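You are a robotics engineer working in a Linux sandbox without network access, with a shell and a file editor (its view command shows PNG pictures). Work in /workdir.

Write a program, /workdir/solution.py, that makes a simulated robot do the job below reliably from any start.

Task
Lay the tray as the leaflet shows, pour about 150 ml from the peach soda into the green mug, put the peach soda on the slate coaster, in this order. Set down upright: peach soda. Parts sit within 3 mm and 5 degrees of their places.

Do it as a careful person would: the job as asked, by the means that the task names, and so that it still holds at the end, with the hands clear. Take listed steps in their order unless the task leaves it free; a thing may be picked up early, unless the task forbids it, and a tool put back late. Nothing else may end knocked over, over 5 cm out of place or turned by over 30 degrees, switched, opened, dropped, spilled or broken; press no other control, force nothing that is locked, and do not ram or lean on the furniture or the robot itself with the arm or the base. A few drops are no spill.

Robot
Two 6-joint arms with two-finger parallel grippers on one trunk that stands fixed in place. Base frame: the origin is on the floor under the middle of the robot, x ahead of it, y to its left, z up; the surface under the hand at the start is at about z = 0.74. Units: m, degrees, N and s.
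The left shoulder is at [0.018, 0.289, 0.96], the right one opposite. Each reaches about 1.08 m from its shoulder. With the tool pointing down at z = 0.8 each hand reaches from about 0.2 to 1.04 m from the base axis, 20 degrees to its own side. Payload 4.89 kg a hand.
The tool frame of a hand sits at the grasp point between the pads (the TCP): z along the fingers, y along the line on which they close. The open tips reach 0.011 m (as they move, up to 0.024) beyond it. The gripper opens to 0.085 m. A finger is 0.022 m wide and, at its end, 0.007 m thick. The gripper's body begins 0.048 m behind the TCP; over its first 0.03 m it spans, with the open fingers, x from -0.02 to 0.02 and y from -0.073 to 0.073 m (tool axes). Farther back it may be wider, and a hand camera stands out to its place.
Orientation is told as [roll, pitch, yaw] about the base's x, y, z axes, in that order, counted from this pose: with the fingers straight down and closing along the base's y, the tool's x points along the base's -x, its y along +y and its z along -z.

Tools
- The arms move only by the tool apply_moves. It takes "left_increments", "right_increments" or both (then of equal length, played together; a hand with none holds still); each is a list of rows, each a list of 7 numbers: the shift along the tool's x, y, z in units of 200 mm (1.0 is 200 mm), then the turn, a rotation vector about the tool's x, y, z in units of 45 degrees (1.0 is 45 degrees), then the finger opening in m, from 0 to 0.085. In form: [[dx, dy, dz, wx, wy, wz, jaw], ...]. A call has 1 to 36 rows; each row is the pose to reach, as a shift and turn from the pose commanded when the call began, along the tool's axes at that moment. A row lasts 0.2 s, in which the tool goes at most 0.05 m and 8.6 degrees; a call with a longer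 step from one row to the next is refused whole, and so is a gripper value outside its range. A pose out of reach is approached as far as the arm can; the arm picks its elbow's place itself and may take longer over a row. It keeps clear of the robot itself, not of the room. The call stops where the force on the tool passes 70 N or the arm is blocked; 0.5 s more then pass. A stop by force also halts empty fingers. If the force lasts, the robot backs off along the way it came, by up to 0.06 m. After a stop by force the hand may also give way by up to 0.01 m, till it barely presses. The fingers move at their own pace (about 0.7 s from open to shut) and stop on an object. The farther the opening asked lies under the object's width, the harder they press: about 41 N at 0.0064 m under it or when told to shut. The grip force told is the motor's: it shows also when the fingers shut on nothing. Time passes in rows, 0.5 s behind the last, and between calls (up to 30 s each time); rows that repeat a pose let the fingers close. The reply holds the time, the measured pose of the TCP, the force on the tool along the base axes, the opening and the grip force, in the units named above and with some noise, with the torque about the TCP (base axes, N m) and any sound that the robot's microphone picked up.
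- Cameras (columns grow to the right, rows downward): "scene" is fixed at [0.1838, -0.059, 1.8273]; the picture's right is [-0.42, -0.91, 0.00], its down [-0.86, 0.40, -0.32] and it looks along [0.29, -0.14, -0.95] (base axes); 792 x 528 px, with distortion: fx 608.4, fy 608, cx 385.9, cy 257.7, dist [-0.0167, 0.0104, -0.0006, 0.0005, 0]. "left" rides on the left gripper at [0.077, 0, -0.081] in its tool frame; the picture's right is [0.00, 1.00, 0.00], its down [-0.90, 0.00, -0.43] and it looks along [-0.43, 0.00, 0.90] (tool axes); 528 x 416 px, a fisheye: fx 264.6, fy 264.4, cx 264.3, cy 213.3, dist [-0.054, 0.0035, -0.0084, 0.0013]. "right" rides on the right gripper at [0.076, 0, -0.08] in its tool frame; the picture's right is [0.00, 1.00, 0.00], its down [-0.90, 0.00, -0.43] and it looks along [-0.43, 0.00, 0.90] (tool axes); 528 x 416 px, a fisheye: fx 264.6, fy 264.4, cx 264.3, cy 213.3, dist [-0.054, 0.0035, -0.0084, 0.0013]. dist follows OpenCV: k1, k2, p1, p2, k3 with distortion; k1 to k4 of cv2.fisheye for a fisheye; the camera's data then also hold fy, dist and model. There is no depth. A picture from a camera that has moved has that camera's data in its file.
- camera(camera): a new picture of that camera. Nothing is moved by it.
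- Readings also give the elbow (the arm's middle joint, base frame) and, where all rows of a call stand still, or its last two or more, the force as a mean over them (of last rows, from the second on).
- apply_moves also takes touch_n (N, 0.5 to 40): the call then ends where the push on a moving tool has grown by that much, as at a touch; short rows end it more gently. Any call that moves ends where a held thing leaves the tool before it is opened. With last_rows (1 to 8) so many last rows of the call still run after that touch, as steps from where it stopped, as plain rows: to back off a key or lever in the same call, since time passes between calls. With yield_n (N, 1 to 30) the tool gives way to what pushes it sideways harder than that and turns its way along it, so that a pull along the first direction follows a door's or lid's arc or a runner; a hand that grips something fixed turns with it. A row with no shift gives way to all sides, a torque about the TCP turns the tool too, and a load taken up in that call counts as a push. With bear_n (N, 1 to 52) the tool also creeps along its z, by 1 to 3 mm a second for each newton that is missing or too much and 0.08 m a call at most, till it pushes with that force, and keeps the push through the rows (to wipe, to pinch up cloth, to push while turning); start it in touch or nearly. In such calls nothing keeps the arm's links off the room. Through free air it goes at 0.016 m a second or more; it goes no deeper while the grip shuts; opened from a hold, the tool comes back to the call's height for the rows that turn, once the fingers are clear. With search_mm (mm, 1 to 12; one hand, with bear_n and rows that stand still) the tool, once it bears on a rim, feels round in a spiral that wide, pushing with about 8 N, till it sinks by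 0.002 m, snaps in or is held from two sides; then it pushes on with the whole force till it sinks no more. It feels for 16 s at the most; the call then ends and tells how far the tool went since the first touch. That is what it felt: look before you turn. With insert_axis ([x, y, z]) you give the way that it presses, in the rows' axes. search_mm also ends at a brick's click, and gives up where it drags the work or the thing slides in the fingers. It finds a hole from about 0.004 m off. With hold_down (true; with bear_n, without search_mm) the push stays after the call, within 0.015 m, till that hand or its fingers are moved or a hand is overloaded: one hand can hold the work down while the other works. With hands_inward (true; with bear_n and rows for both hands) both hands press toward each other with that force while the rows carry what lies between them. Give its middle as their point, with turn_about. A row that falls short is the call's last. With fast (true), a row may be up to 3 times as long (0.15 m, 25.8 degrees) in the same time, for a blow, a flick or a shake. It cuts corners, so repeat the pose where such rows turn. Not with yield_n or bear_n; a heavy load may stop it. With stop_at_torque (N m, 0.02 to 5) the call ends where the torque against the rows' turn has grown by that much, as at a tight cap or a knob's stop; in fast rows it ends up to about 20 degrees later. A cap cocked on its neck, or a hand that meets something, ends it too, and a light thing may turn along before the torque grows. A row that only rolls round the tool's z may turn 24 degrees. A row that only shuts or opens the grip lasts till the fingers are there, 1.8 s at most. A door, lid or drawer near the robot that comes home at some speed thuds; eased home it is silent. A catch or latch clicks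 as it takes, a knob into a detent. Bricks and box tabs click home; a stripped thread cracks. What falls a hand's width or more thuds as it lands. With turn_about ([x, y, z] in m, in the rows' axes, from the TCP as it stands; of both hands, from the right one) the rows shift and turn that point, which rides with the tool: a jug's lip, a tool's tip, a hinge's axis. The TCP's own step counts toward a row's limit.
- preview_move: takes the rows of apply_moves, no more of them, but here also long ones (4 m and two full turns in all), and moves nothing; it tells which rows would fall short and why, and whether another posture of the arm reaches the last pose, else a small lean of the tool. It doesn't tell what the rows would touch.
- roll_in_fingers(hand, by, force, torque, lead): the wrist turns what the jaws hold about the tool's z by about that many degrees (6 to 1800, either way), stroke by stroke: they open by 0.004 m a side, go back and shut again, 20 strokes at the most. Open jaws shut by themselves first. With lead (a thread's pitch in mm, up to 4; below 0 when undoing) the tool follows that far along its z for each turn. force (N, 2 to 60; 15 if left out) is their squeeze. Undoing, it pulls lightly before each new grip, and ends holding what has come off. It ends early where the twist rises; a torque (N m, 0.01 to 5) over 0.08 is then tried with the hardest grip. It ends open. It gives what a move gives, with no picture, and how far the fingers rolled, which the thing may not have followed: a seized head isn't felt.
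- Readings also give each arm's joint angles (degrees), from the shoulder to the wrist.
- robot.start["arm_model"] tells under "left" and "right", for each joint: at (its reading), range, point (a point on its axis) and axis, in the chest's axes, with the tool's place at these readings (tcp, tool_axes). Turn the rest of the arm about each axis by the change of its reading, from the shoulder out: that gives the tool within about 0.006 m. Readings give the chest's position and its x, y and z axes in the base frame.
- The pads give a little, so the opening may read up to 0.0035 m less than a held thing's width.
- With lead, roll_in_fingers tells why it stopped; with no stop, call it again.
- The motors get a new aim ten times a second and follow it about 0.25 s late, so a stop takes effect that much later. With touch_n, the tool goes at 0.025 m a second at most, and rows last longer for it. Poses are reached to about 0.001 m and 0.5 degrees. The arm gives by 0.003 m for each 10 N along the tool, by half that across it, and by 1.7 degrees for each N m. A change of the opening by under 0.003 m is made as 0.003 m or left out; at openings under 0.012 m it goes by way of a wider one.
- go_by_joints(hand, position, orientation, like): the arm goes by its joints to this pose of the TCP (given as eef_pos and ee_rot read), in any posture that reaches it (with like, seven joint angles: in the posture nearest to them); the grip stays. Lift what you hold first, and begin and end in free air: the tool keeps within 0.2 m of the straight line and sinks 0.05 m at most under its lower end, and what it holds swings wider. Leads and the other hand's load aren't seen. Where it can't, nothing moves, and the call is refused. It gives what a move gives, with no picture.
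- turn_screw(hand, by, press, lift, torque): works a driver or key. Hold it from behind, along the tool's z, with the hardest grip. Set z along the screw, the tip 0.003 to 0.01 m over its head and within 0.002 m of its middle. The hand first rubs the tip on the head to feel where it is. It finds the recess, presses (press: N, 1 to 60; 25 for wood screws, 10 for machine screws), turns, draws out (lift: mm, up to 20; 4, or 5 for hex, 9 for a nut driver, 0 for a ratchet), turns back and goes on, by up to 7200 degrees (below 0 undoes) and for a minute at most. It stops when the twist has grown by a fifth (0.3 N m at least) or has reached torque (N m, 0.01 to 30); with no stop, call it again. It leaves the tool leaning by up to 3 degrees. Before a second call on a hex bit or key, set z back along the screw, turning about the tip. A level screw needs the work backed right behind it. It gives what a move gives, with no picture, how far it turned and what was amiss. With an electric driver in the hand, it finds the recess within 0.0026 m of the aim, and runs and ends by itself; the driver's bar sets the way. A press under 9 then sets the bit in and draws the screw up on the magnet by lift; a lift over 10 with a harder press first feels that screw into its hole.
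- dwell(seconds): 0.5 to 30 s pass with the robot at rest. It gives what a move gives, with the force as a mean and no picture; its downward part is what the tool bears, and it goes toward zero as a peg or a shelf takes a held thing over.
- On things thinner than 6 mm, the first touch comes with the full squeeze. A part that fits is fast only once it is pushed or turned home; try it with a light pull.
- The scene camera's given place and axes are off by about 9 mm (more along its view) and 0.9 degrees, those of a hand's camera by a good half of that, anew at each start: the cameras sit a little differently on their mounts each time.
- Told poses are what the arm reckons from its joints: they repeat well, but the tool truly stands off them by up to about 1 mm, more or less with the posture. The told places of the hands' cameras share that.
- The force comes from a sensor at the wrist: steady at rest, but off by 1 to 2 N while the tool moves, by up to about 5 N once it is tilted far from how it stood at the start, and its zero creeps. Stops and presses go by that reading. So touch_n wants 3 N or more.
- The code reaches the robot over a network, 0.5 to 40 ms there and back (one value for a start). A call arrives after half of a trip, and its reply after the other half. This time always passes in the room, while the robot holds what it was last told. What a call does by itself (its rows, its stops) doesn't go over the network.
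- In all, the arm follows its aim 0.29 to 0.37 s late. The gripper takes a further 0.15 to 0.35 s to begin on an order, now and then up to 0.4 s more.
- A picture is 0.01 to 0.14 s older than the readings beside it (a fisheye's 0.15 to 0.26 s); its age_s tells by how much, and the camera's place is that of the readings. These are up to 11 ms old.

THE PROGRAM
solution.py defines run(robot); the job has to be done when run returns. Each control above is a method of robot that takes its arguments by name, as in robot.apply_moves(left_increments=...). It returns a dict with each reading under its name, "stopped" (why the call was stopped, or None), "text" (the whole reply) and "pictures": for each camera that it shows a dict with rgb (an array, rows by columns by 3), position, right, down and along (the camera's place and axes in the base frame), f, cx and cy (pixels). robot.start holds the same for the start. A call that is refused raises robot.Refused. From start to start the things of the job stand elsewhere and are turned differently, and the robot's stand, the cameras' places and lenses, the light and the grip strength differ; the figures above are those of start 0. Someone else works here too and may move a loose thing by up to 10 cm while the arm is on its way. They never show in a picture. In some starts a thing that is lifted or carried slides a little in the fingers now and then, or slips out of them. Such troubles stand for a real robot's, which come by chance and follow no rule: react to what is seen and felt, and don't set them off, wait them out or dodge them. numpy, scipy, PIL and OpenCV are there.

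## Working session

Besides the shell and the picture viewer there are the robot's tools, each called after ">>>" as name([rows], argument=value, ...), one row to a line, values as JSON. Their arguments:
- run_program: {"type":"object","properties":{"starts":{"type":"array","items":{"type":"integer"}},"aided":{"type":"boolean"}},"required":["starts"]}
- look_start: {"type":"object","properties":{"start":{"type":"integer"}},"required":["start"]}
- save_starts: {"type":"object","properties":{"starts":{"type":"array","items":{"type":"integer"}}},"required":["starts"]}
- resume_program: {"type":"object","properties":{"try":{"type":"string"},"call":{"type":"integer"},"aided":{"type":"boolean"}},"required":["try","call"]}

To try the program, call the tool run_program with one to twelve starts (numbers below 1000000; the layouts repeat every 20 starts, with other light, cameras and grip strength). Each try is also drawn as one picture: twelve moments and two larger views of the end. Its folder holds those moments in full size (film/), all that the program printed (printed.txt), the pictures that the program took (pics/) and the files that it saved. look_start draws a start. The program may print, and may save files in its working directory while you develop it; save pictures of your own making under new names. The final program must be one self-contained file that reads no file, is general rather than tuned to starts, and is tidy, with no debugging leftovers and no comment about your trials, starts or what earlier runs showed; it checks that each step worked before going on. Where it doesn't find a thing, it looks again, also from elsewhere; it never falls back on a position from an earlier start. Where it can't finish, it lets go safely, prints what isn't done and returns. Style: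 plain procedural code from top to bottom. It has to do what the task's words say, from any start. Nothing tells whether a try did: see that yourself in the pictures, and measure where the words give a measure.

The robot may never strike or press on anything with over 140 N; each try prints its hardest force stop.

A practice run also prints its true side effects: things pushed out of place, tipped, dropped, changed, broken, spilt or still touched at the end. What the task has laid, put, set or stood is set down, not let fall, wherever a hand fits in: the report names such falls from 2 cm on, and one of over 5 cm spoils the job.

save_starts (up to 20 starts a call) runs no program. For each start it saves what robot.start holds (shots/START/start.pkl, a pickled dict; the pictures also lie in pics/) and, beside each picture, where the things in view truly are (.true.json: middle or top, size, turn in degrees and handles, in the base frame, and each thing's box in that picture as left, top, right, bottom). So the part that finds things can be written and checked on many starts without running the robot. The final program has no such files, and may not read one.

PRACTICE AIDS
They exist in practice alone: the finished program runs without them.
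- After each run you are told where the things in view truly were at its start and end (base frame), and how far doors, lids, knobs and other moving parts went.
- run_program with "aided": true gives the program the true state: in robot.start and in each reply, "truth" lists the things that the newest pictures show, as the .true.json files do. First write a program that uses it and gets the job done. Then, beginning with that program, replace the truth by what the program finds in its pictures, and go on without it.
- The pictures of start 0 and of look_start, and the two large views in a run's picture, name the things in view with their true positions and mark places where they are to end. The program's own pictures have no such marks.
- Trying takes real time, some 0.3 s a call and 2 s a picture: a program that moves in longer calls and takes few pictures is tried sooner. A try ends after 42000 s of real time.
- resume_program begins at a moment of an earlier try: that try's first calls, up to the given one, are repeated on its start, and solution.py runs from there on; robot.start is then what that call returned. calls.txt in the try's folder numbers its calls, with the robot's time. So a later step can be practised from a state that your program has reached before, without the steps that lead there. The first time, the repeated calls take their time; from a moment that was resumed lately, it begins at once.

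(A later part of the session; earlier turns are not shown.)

View /tmp/a1.png

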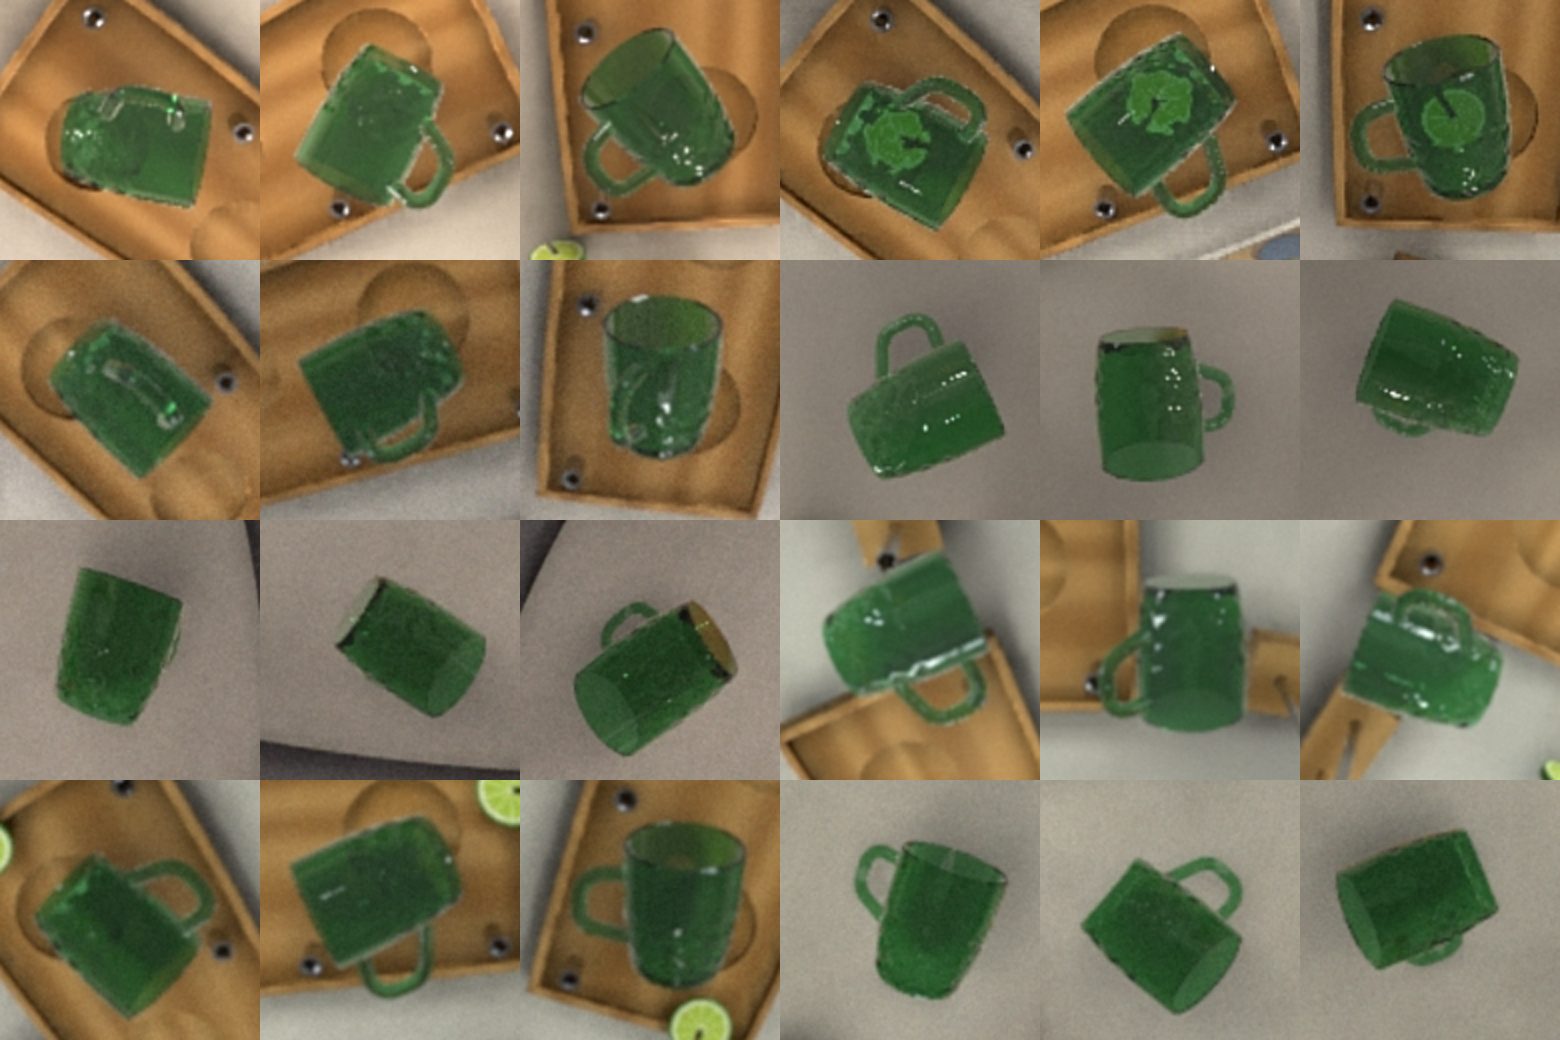

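View /tmp/a2.png

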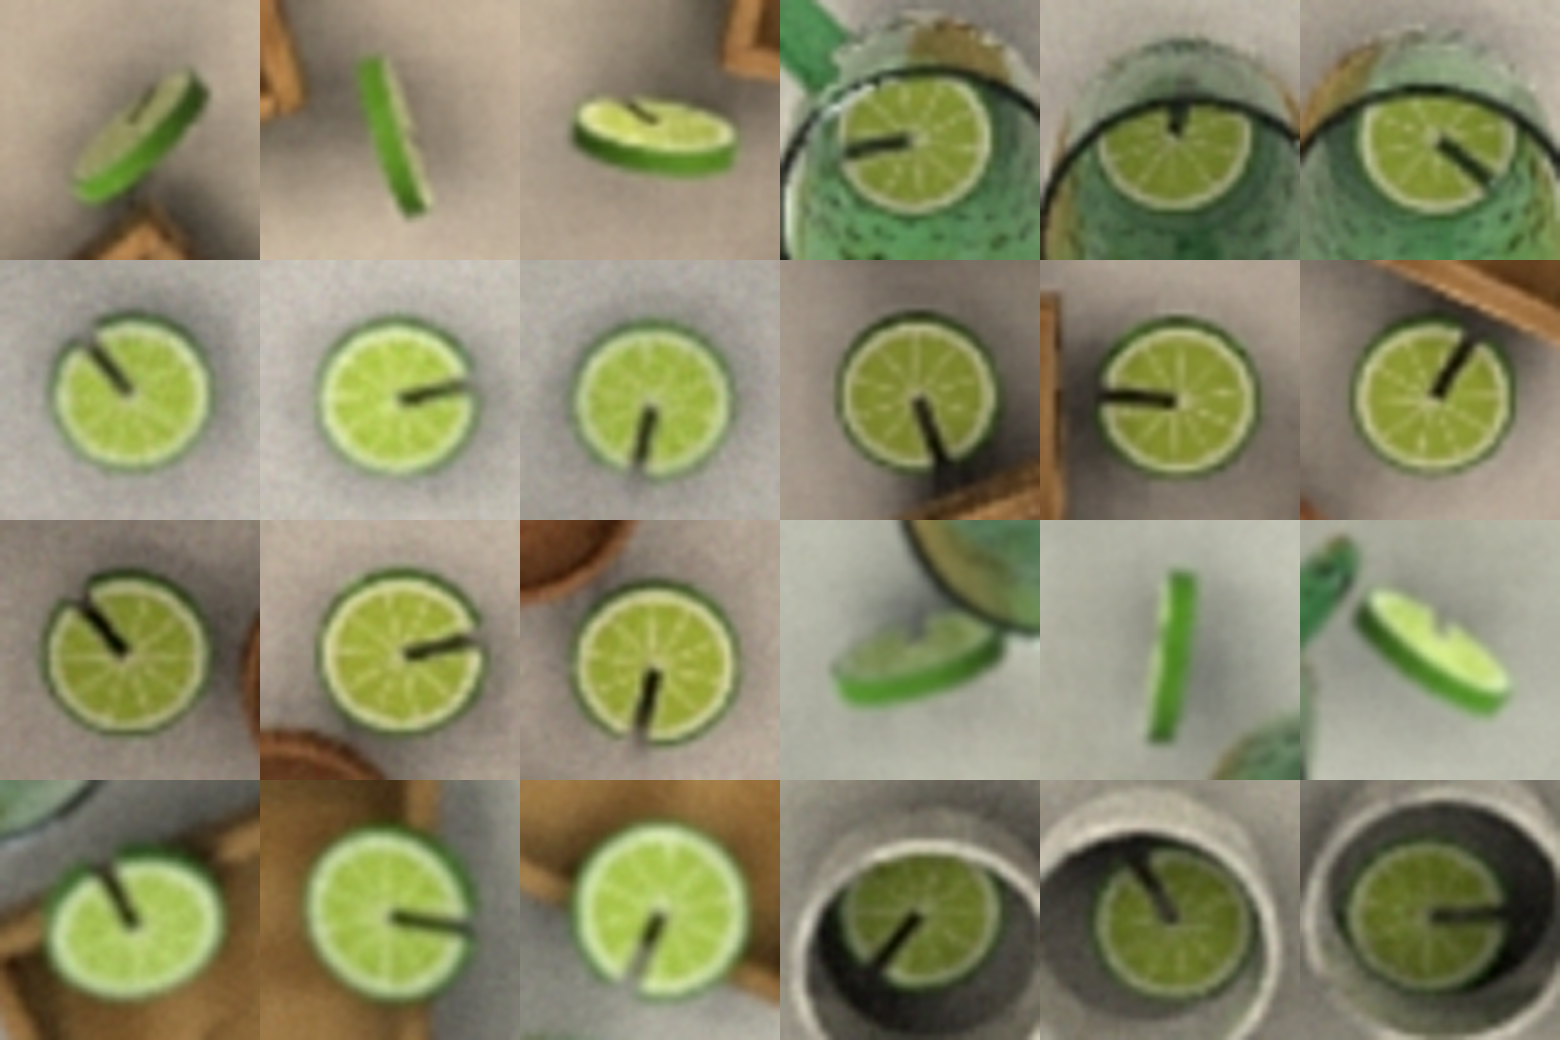

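```bash
cd /workdir/dev && ls && wc -l p[0-9]_*.py
```

```text
a.png
b.png
bak1
bak2
bak3
bak4
bak5
build.sh
c.png
cal.pkl
cal0.pkl
cal0.py
chk.py
dropper.py
dry.py
e1.py
ed.py
fallen
foam.py
geo.py
hooks.py
lib.py
m0.png
m1.png
m2.png
m3.png
m4.png
meas0.py
mkstate.py
mont.py
o0
o1
p1_base.py
p2_cam.py
p3.bak
p3_edges.py
p4_find.py
p5_arm.py
p6_look.py
p7_lay.py
p8_pour.py
p9_run.py
pics.py
pm.py
sl.sh
slipdata.py
st.py
t1.py
t10.py
t11.py
t12.py
t13.py
t14.py
t15.py
t16.py
t17.py
t18.py
t19.py
t2.py
t20.py
t21.py
t22.py
t23.py
t24.py
t25.py
t26.py
t27.py
t28.py
t3.py
t4.py
t5.py
t6.py
t7.py
t8.py
t9.py
t_cal.py
t_cal2.py
t_cal3.py
t_err.py
t_find.py
t_hand.py
t_leaf.py
t_lev.py
t_load.py
t_low.py
t_mug.py
t_out.py
t_plan.py
t_pour.py
t_surv.py
t_tune.py
walls.pkl
x1.py
x10.py
x11.py
x12.py
x13.py
x14.py
x15.py
x2.py
x3.py
x4.py
x5.py
x6.py
x7.py
x8.py
x9.py
xdev.py
xlib.py
  189 p1_base.py
   67 p2_cam.py
  159 p3_edges.py
  306 p4_find.py
  202 p5_arm.py
  135 p6_look.py
  586 p7_lay.py
  142 p8_pour.py
   41 p9_run.py
 1827 total
```

```bash
cd /workdir/dev && cat p1_base.py p2_cam.py p3_edges.py
```

```text
"""Lay the drinks tray, pour 150 ml of peach soda into the mug and put the bottle on the coaster.

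The leaflet asks for: a cork saucer in each recess; the mug on the left saucer with its handle to the
left and the olive pot on the right one; the lime slice on the far side of the mug's rim; the lid on
the pot; straw, stirrer and olive pick in the left, middle and right socket.

A pose of a hand is six numbers: x, y, z of the TCP, then yaw (about the vertical), lean (fingertips
swung forward about the closing line) and tip (about the level line along the yaw), in degrees.
"""
from collections import namedtuple

import cv2
import numpy as np
from scipy.optimize import least_squares
from scipy.spatial.distance import cdist
from scipy.spatial.transform import Rotation

HANDS, SIDE, OTHER = ("left", "right"), {"left": 1.0, "right": -1.0}, {"left": "right", "right": "left"}
ARM_BASE, UPPER_ARM, FOREARM = np.array([0.06, 0.42, 0.96]), 0.425, 0.392
WRIST_ASIDE, WRIST_LINK, HAND_LENGTH = 0.1333, 0.0997, 0.242
X, Y, UP = np.eye(3)
FINGERS_DOWN = np.diag([-1.0, 1.0, -1.0])
WIDE = 0.085
TABLE = 0.74

# Sizes of the things in m. Heights count from a thing's foot; places on the tray are in its own axes.
TRAY_HALF, TRAY_WALL, TRAY_FLOOR = (0.09, 0.16), 0.024, 0.014
RECESSES, RECESS_FLOOR = {"left saucer": (-0.017, 0.072), "right saucer": (-0.017, -0.072)}, 0.009
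SOCKETS = {"straw": (0.061, 0.13), "stirrer": (0.061, 0.0), "pick": (0.061, -0.13)}
SOCKET_TOP, SOCKET_FLOOR, SOCKET_RADIUS = 0.041, 0.015, 0.0077

state = {}


# ---------------------------------------------------------------- geometry

def turn(axis, degrees):
    """Rotation matrix (or matrices) about an axis."""
    return Rotation.from_rotvec(np.multiply.outer(np.radians(degrees), axis)).as_matrix()


def heading(degrees):
    angle = np.radians(degrees)
    return np.stack([np.cos(angle), np.sin(angle), 0 * angle], -1)


def bearing(vector):
    return np.degrees(np.arctan2(vector[..., 1], vector[..., 0]))


def wrap(degrees, period=360.0):
    return (degrees + period / 2) % period - period / 2


def norm(vector):
    return np.linalg.norm(vector, axis=-1)


def unit(vector):
    return vector / (norm(vector)[..., None] + 1e-12)


def pose_at(point, yaw=0.0, lean=0.0, tip=0.0):
    return np.array([*point, yaw, lean, tip], float)


def shifted(pose, shift):
    return pose + np.r_[shift, 0.0, 0.0, 0.0]


def tool_axes(pose):
    return turn(UP, pose[..., 3]) @ turn(X, pose[..., 5]) @ turn(Y, -pose[..., 4]) @ FINGERS_DOWN


def fingertip(opening):
    """How far the fingertips reach beyond the TCP at an opening."""
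    return float(np.interp(opening, [0.0, 0.02, 0.04, 0.06, 0.075, 0.085],
                           [0.024, 0.024, 0.0225, 0.019, 0.0148, 0.011]))


def pose_of(point, axes):
    yaw, tip, pitch = Rotation.from_matrix(axes @ FINGERS_DOWN).as_euler("ZXY", degrees=True)
    return pose_at(point, yaw, -pitch, tip)


def combined(outer, inner):
    """A place is a point and axes. This is the place that inner, given in outer's axes, has in the room."""
    return outer[0] + outer[1] @ inner[0], outer[1] @ inner[1]


def relative(outer, place):
    return (place[0] - outer[0]) @ outer[1], outer[1].T @ place[1]


def tilt_of(place):
    return np.degrees(np.arccos(np.clip(place[1][2, 2], -1, 1)))


def is_lying(place):
    return tilt_of(place) > 45


def arm_base(hand):
    return ARM_BASE * [1, SIDE[hand], 1]


def arm_heading(hand, wrist):
    """The direction in which the arm points when its wrist is at a place."""
    out = (wrist - arm_base(hand))[..., :2]
    return bearing(out) + SIDE[hand] * np.degrees(np.arcsin(np.minimum(WRIST_ASIDE / norm(out), 1)))


# ---------------------------------------------------------------- moving

def reading(hand, name):
    return np.array(state["reply"][f"{hand}_{name}"], float)


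def measured(hand):
    angles = reading(hand, "ee_rot")
    return reading(hand, "eef_pos"), Rotation.from_euler("xyz", angles, degrees=True).as_matrix() @ FINGERS_DOWN


def current_pose(hand):
    point, axes = measured(hand)
    pose, facing = pose_of(point, axes), arm_heading(hand, point - HAND_LENGTH * axes[:, 2])
    pose[3] = facing + wrap(pose[3] - facing)
    return pose


def sample_path(corners, step, swing, eased=False):
    """Poses along straight legs, no farther apart than step (m) and swing (degrees)."""
    poses = []
    for a, b in zip(corners[:-1], corners[1:]):
        rows = max(norm(b[:3] - a[:3]) / step, norm(b[3:] - a[3:]) / swing)
        if rows < 1e-6:
            continue
        count = int(np.ceil(rows * np.pi / 2 + 1 if eased else rows))
        part = np.arange(1, count + 1) / count
        poses.extend(a + np.outer((1 - np.cos(np.pi * part)) / 2 if eased else part, b - a))
    return np.array(poses or [corners[-1]])


def move(hand, corners, step=0.04, swing=7.5, rest=0, eased=False, **options):
    """Go through the poses in straight legs. Returns why the move was stopped, or None."""
    poses = sample_path([current_pose(hand), *corners], step, swing, eased)
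    goals = list(zip(poses[:, :3], tool_axes(poses)))
    goals += goals[-1:] * rest
    while goals:
        start, rows, last = measured(hand), [], np.zeros(6)
        while goals and len(rows) < 36:
            point, axes = relative(start, goals[0])
            aim = np.r_[point, Rotation.from_matrix(axes).as_rotvec(degrees=True)]
            if rows and norm(aim[3:]) > 150:
                break
            excess = max(norm(aim[:3] - last[:3]) / 0.049, norm(aim[3:] - last[3:]) / 8.5, 1.0)
            last = last + (aim - last) / excess
            rows.append([*map(float, last[:3] / 0.2), *map(float, last[3:] / 45), state["jaw"][hand]])
            if excess == 1.0 or len(rows) == 36:
                goals.pop(0)
        state["reply"] = state["robot"].apply_moves(**{f"{hand}_increments": rows}, **options)
        if state["reply"]["stopped"]:
            return state["reply"]["stopped"]
    return None


def go(hand, corners, **options):
    """A move that has to arrive. A long one may end a little off, and is then finished."""
    for way in (corners, corners[-1:]):
        stopped = move(hand, way, **options)
        miss = norm(measured(hand)[0] - corners[-1][:3])
        if stopped or miss > 0.025:
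            break
        if miss < 0.008:
            return
    raise RuntimeError(f"the {hand} hand did not get where it was sent ({stopped or 'out of reach'})")


def wait(seconds):
    state["reply"] = state["robot"].dwell(seconds=seconds)


def set_jaw(hand, opening):
    state["jaw"][hand] = float(np.clip(opening, 0.0, WIDE))
    rows = [[0.0] * 6 + [state["jaw"][hand]]] * 2
    state["reply"] = state["robot"].apply_moves(**{f"{hand}_increments": rows})
    return float(reading(hand, "opening"))


# ---------------------------------------------------------------- cameras

def make_view(hand, picture):
    """A hand camera's picture, white-balanced on the table, with the data to map it into the room."""
    u, _, vt = np.linalg.svd(np.array([picture["right"], picture["down"], picture["along"]], float).T)
    image = cv2.GaussianBlur(np.asarray(picture["rgb"], np.float32), (0, 0), 0.7)
    pixels = image[20:300:2, 60:-60:2].reshape(-1, 3)
    light = pixels.mean(1)
    plain = (light > 0.6 * np.percentile(light, 90)) & (np.ptp(pixels, axis=1) < 0.4 * light)
    white = np.median(pixels[plain], 0) if plain.sum() > 300 else np.full(3, np.percentile(light, 90), np.float32)
    return {"hand": hand, "image": image / white, "told": (np.array(picture["position"], float), u @ vt),
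            "focal": np.array([picture["f"], picture["fy"]]), "centre": np.array([picture["cx"], picture["cy"]]),
            "dist": np.array(picture["dist"], float), "tool": measured(hand),
            "opening": float(reading(hand, "opening")), "masks": {}}


def take_view(hand):
    reply = state["robot"].camera(camera=hand)
    return make_view(hand, reply["pictures"][hand])


def camera_pose(view, mount=None):
    """Place and axes of the camera, corrected by how it sits on its mount."""
    mount = state["mount"][view["hand"]] if mount is None else mount
    place, axes = view["told"]
    return place + axes @ mount[:3], axes @ Rotation.from_rotvec(mount[3:]).as_matrix()


def lens(view, angle):
    k, square = view["dist"], angle * angle
    return 1 + square * (k[0] + square * (k[1] + square * (k[2] + square * k[3])))


def project(view, points, mount=None):
    eye, axes = camera_pose(view, mount)
    local = (points - eye) @ axes
    angle = np.minimum(np.arctan2(norm(local[..., :2]), local[..., 2]), 1.5)
    return view["centre"] + view["focal"] * unit(local[..., :2]) * (angle * lens(view, angle))[..., None]


def sample(image, pixels, how=cv2.INTER_LINEAR):
    """Values of an image at a two-dimensional array of pixel places."""
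    return cv2.remap(image, pixels.astype(np.float32), None, how)


def open_mask(view):
    """1 where the picture shows the room, 0 on the gripper and outside the lens's circle."""
    if "open" not in view["masks"]:
        mask = np.zeros(view["image"].shape[:2], np.uint8)
        cv2.circle(mask, tuple(int(v) for v in view["centre"]), int(view["focal"][0]), 1, -1)
        half, (point, axes) = view["opening"] / 2, view["tool"]
        tip = fingertip(view["opening"])
        finger = [(0.011, half, tip), (0.011, half + 0.008, tip), (0.011, half, tip - 0.04),
                  (0.011, half + 0.02, tip - 0.04)]
        linkage = [(0.02, half + 0.002, tip - 0.037), (0.015, half + 0.032, tip - 0.045),
                   (0.02, 0.0, -0.085), (0.02, 0.07, -0.085)]
        palm = [(0.02, 0.0, -0.05), (0.02, 0.03, -0.05), (0.038, 0.0, -0.075), (0.038, 0.04, -0.075)]
        for part in (finger, linkage, palm):
            for side in (-1, 1):
                corners = np.array([(sign * x, side * y, z) for x, y, z in part for sign in (-1, 1)])
                hull = cv2.convexHull(project(view, point + corners @ axes.T).astype(np.int32))
                cv2.fillConvexPoly(mask, hull, 0)
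        mask[[0, -1]] = 0
        view["masks"]["open"] = cv2.erode(mask, np.ones((9, 9), np.uint8)).astype(np.float32)
    return view["masks"]["open"]


# ---------------------------------------------------------------- fitting outlines to edges
# An outline is an array of edge points in a thing's own axes. Each point holds its place, its tangent,
# its outward direction and a mix of red, green and blue that is higher inside the edge than outside
# (ANY stands for any change of colour).

WARM, LIGHT, ANY = np.array([1.0, 0.0, -1.0]), np.full(3, 1 / 3), np.zeros(3)
RED, GREEN, PEEL = np.array([1.0, -1.2, 0.0]), np.array([-0.8, 1.3, -0.5]), np.array([-0.7, 1.0, -0.5])


def edge_points(place, tangent, outward, mix):
    return np.stack(np.broadcast_arrays(place, tangent, outward, mix), 1)


def circle_edge(centre, radius, mix, count=48):
    outward = heading(np.arange(count) * 360 / count)
    return edge_points(centre + radius * outward, np.cross(UP, outward), outward, mix)


def rim_edge(eye, radius, height, mix, count=48):
    """The top edge of a flat cylinder, where it stands out against what lies below."""
    edge = circle_edge(height * UP, radius, mix, count)
    return edge[edge[:, 2] @ eye < radius]


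def box_edge(eye, half, height, mix):
    """The top edges of a flat box, where they stand out against what lies below."""
    sides = []
    for outward, away, length in ((X, *half), (-X, *half), (Y, *half[::-1]), (-Y, *half[::-1])):
        if eye @ outward < away:
            tangent = np.cross(UP, outward)
            along = np.outer(np.linspace(0.005 - length, length - 0.005, int(length * 200)), tangent)
            sides.append(edge_points(outward * away + along + height * UP, tangent, outward, mix))
    return np.concatenate(sides)


def shaft_edge(eye, radius, low, high, mix, count=12):
    """The two flanks of an upright cylinder."""
    spread = np.degrees(np.arccos(min(radius / norm(eye[:2]), 1.0)))
    levels = np.outer(np.linspace(low, high, count), UP)
    return np.concatenate([edge_points(levels + radius * outward, UP, outward, mix)
                           for outward in heading(bearing(eye) + np.array([-spread, spread]))])


def tray_outline(eye):
    rings = [circle_edge(np.r_[socket, SOCKET_TOP], SOCKET_RADIUS, -WARM, 16) for socket in SOCKETS.values()]
    return np.concatenate([box_edge(eye, np.subtract(TRAY_HALF, 0.0002), TRAY_WALL, WARM), *rings])


def pads_outline(eye):
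    """The edges of the wide open pads, in the tool's axes."""
    steps, tip, parts = np.linspace(0, 1, 12)[:, None], fingertip(WIDE), []
    for side in (-Y, Y):
        face = side * WIDE / 2 + tip * UP
        parts += [edge_points(face - 0.011 * X - (0.004 + 0.026 * steps) * UP, UP, -side, -LIGHT),
                  edge_points(face - 0.001 * UP + (0.014 * steps - 0.008) * X, X, -side, -LIGHT),
                  edge_points(face - 0.001 * UP + 0.0084 * X + (0.002 + 0.003 * steps) * side, Y, UP, -LIGHT)]
    return np.concatenate(parts)


def match_edges(view, outline, place, reach, mount=None):
    """Search across an outline for the picture's edges, up to reach pixels away.

    Returns the outline's points that met an edge, those edges' pixels and normals, and how many
    points were in view.
    """
    point, axes = place
    edge = outline((camera_pose(view, mount)[0] - point) @ axes)
    spots, tangents, outwards = point + edge[:, 0] @ axes.T, edge[:, 1] @ axes.T, edge[:, 2] @ axes.T
    pixels = project(view, spots, mount)
    normals = unit(project(view, spots + 1e-4 * tangents, mount) - pixels)[:, ::-1] * [1, -1]
    normals *= np.sign(((project(view, spots + 1e-4 * outwards, mount) - pixels) * normals).sum(1))[:, None]
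    steps = np.arange(-reach - 1.5, reach + 1.6, 0.5)
    colours = sample(view["image"], pixels[:, None] + steps[:, None] * normals[:, None], cv2.INTER_CUBIC)
    change, mix = colours[:, :-4] - colours[:, 4:], edge[:, None, 3]
    drop = np.where(norm(mix) > 0, (change * mix).sum(2), 0.7 * norm(change))
    before, here, after, steps = drop[:, :-2], drop[:, 1:-1], drop[:, 2:], steps[3:-3]
    peaks = np.where((here >= before) & (here > after), here, 0.0)
    best = np.arange(len(edge)), np.argmax(peaks * (1 - 0.5 * (steps / reach) ** 2), 1)
    curve = np.minimum(before[best] - 2 * here[best] + after[best], -1e-6)
    offsets = steps[best[1]] + 0.25 * (before[best] - after[best]) / curve
    in_view = sample(open_mask(view), pixels[None])[0] > 0.9
    met = in_view & (peaks[best] > 0.045)
    return edge[met, 0], (pixels + offsets[:, None] * normals)[met], normals[met], int(in_view.sum())


def edge_errors(view, match, place, mount=None):
    points, pixels, normals, _ = match
    return ((project(view, place[0] + points @ place[1].T, mount) - pixels) * normals).sum(1)


def nudged(place, change, pivot=None):
    """A place (point, axes) after a shift and a small turn about pivot."""
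    pivot = place[0] if pivot is None else pivot
    spin = Rotation.from_rotvec(change[3:]).as_matrix()
    return pivot + spin @ (place[0] - pivot) + change[:3], spin @ place[1]


ON_TABLE = np.diag([0.02, 0.02, 0.0, 0.0, 0.0, 0.3])


def fit_outline(outline, place, views, freedom=ON_TABLE, reaches=(8, 4, 2.5), pivot=None):
    """Move a thing's place till its outline lies on the edges in the views.

    The columns of freedom are the likely changes of place (shift, turn). Returns the place and the
    share of the outline in view that lies on an edge.
    """
    freedom = freedom[:, norm(freedom.T) > 0]
    amounts = np.zeros(freedom.shape[1])

    def errors(trial):
        there = nudged(place, freedom @ trial, pivot)
        return np.concatenate([edge_errors(view, match, there) for view, match in zip(views, matches)])

    def misfit(trial):
        gaps = errors(trial)
        return np.r_[gaps / (1 + (4 * gaps / reach) ** 2) ** 0.35, trial]

    for reach in reaches:
        matches = [match_edges(view, outline, nudged(place, freedom @ amounts, pivot), reach) for view in views]
        amounts = least_squares(misfit, amounts, max_nfev=25).x
    in_view = sum(match[3] for match in matches)
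    return nudged(place, freedom @ amounts, pivot), np.sum(np.abs(errors(amounts)) < 0.9) / max(in_view, 12)


def search_outline(outline, place, views, freedom, reaches=(8, 4, 2.5), pivot=None):
    """Fit an outline from guesses ever farther from a place, till one fits well. Returns the best."""
    best = fit_outline(outline, place, views, freedom, reaches, pivot)
    for change in np.concatenate([size * freedom.T[norm(freedom.T) > 0.002] for size in (1, -1, 2, -2)]):
        if best[1] < 0.68:
            trial = fit_outline(outline, nudged(place, change, pivot), views, freedom, reaches, pivot)
            best = trial if trial[1] > best[1] + 0.05 else best
    return best


def calibrate(hand, views, tray):
    """Find how a hand's camera sits on its mount from views of the tray and the pads. Returns the tray and the fit."""
    values = np.r_[state["mount"][hand], 0.0, 0.0, 0.0]
    likely = np.array([0.01, 0.01, 0.02, 0.015, 0.015, 0.015, 0.03, 0.03, 0.1])
    trays = [(view, tray_outline, None) for view in views]
    pads = [(dict(view, masks={"open": np.ones_like(open_mask(view))}), pads_outline, view["tool"]) for view in views]

    def tray_at(trial):
        return nudged(tray, np.r_[trial[6:8], 0.0, 0.0, 0.0, trial[8]])

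    def errors(trial):
        return np.concatenate([edge_errors(view, match, place or tray_at(trial), trial[:6])
                               for (view, _, place), match in zip(targets, matches)])

    for reach, targets in ((20, trays), (10, trays), (7, trays + pads), (4, trays + pads), (2.5, trays + pads)):
        matches = [match_edges(view, outline, place or tray_at(values), reach, values[:6])
                   for view, outline, place in targets]
        values = least_squares(lambda trial: np.r_[errors(trial), 0.3 * trial / likely], values,
                               loss="cauchy", f_scale=reach / 6, x_scale=likely, max_nfev=30).x
    state["mount"][hand] = values[:6]
    for view in views:
        view["masks"].pop("open")
    return fit_outline(tray_outline, tray_at(values), views, reaches=(2.5,))
```

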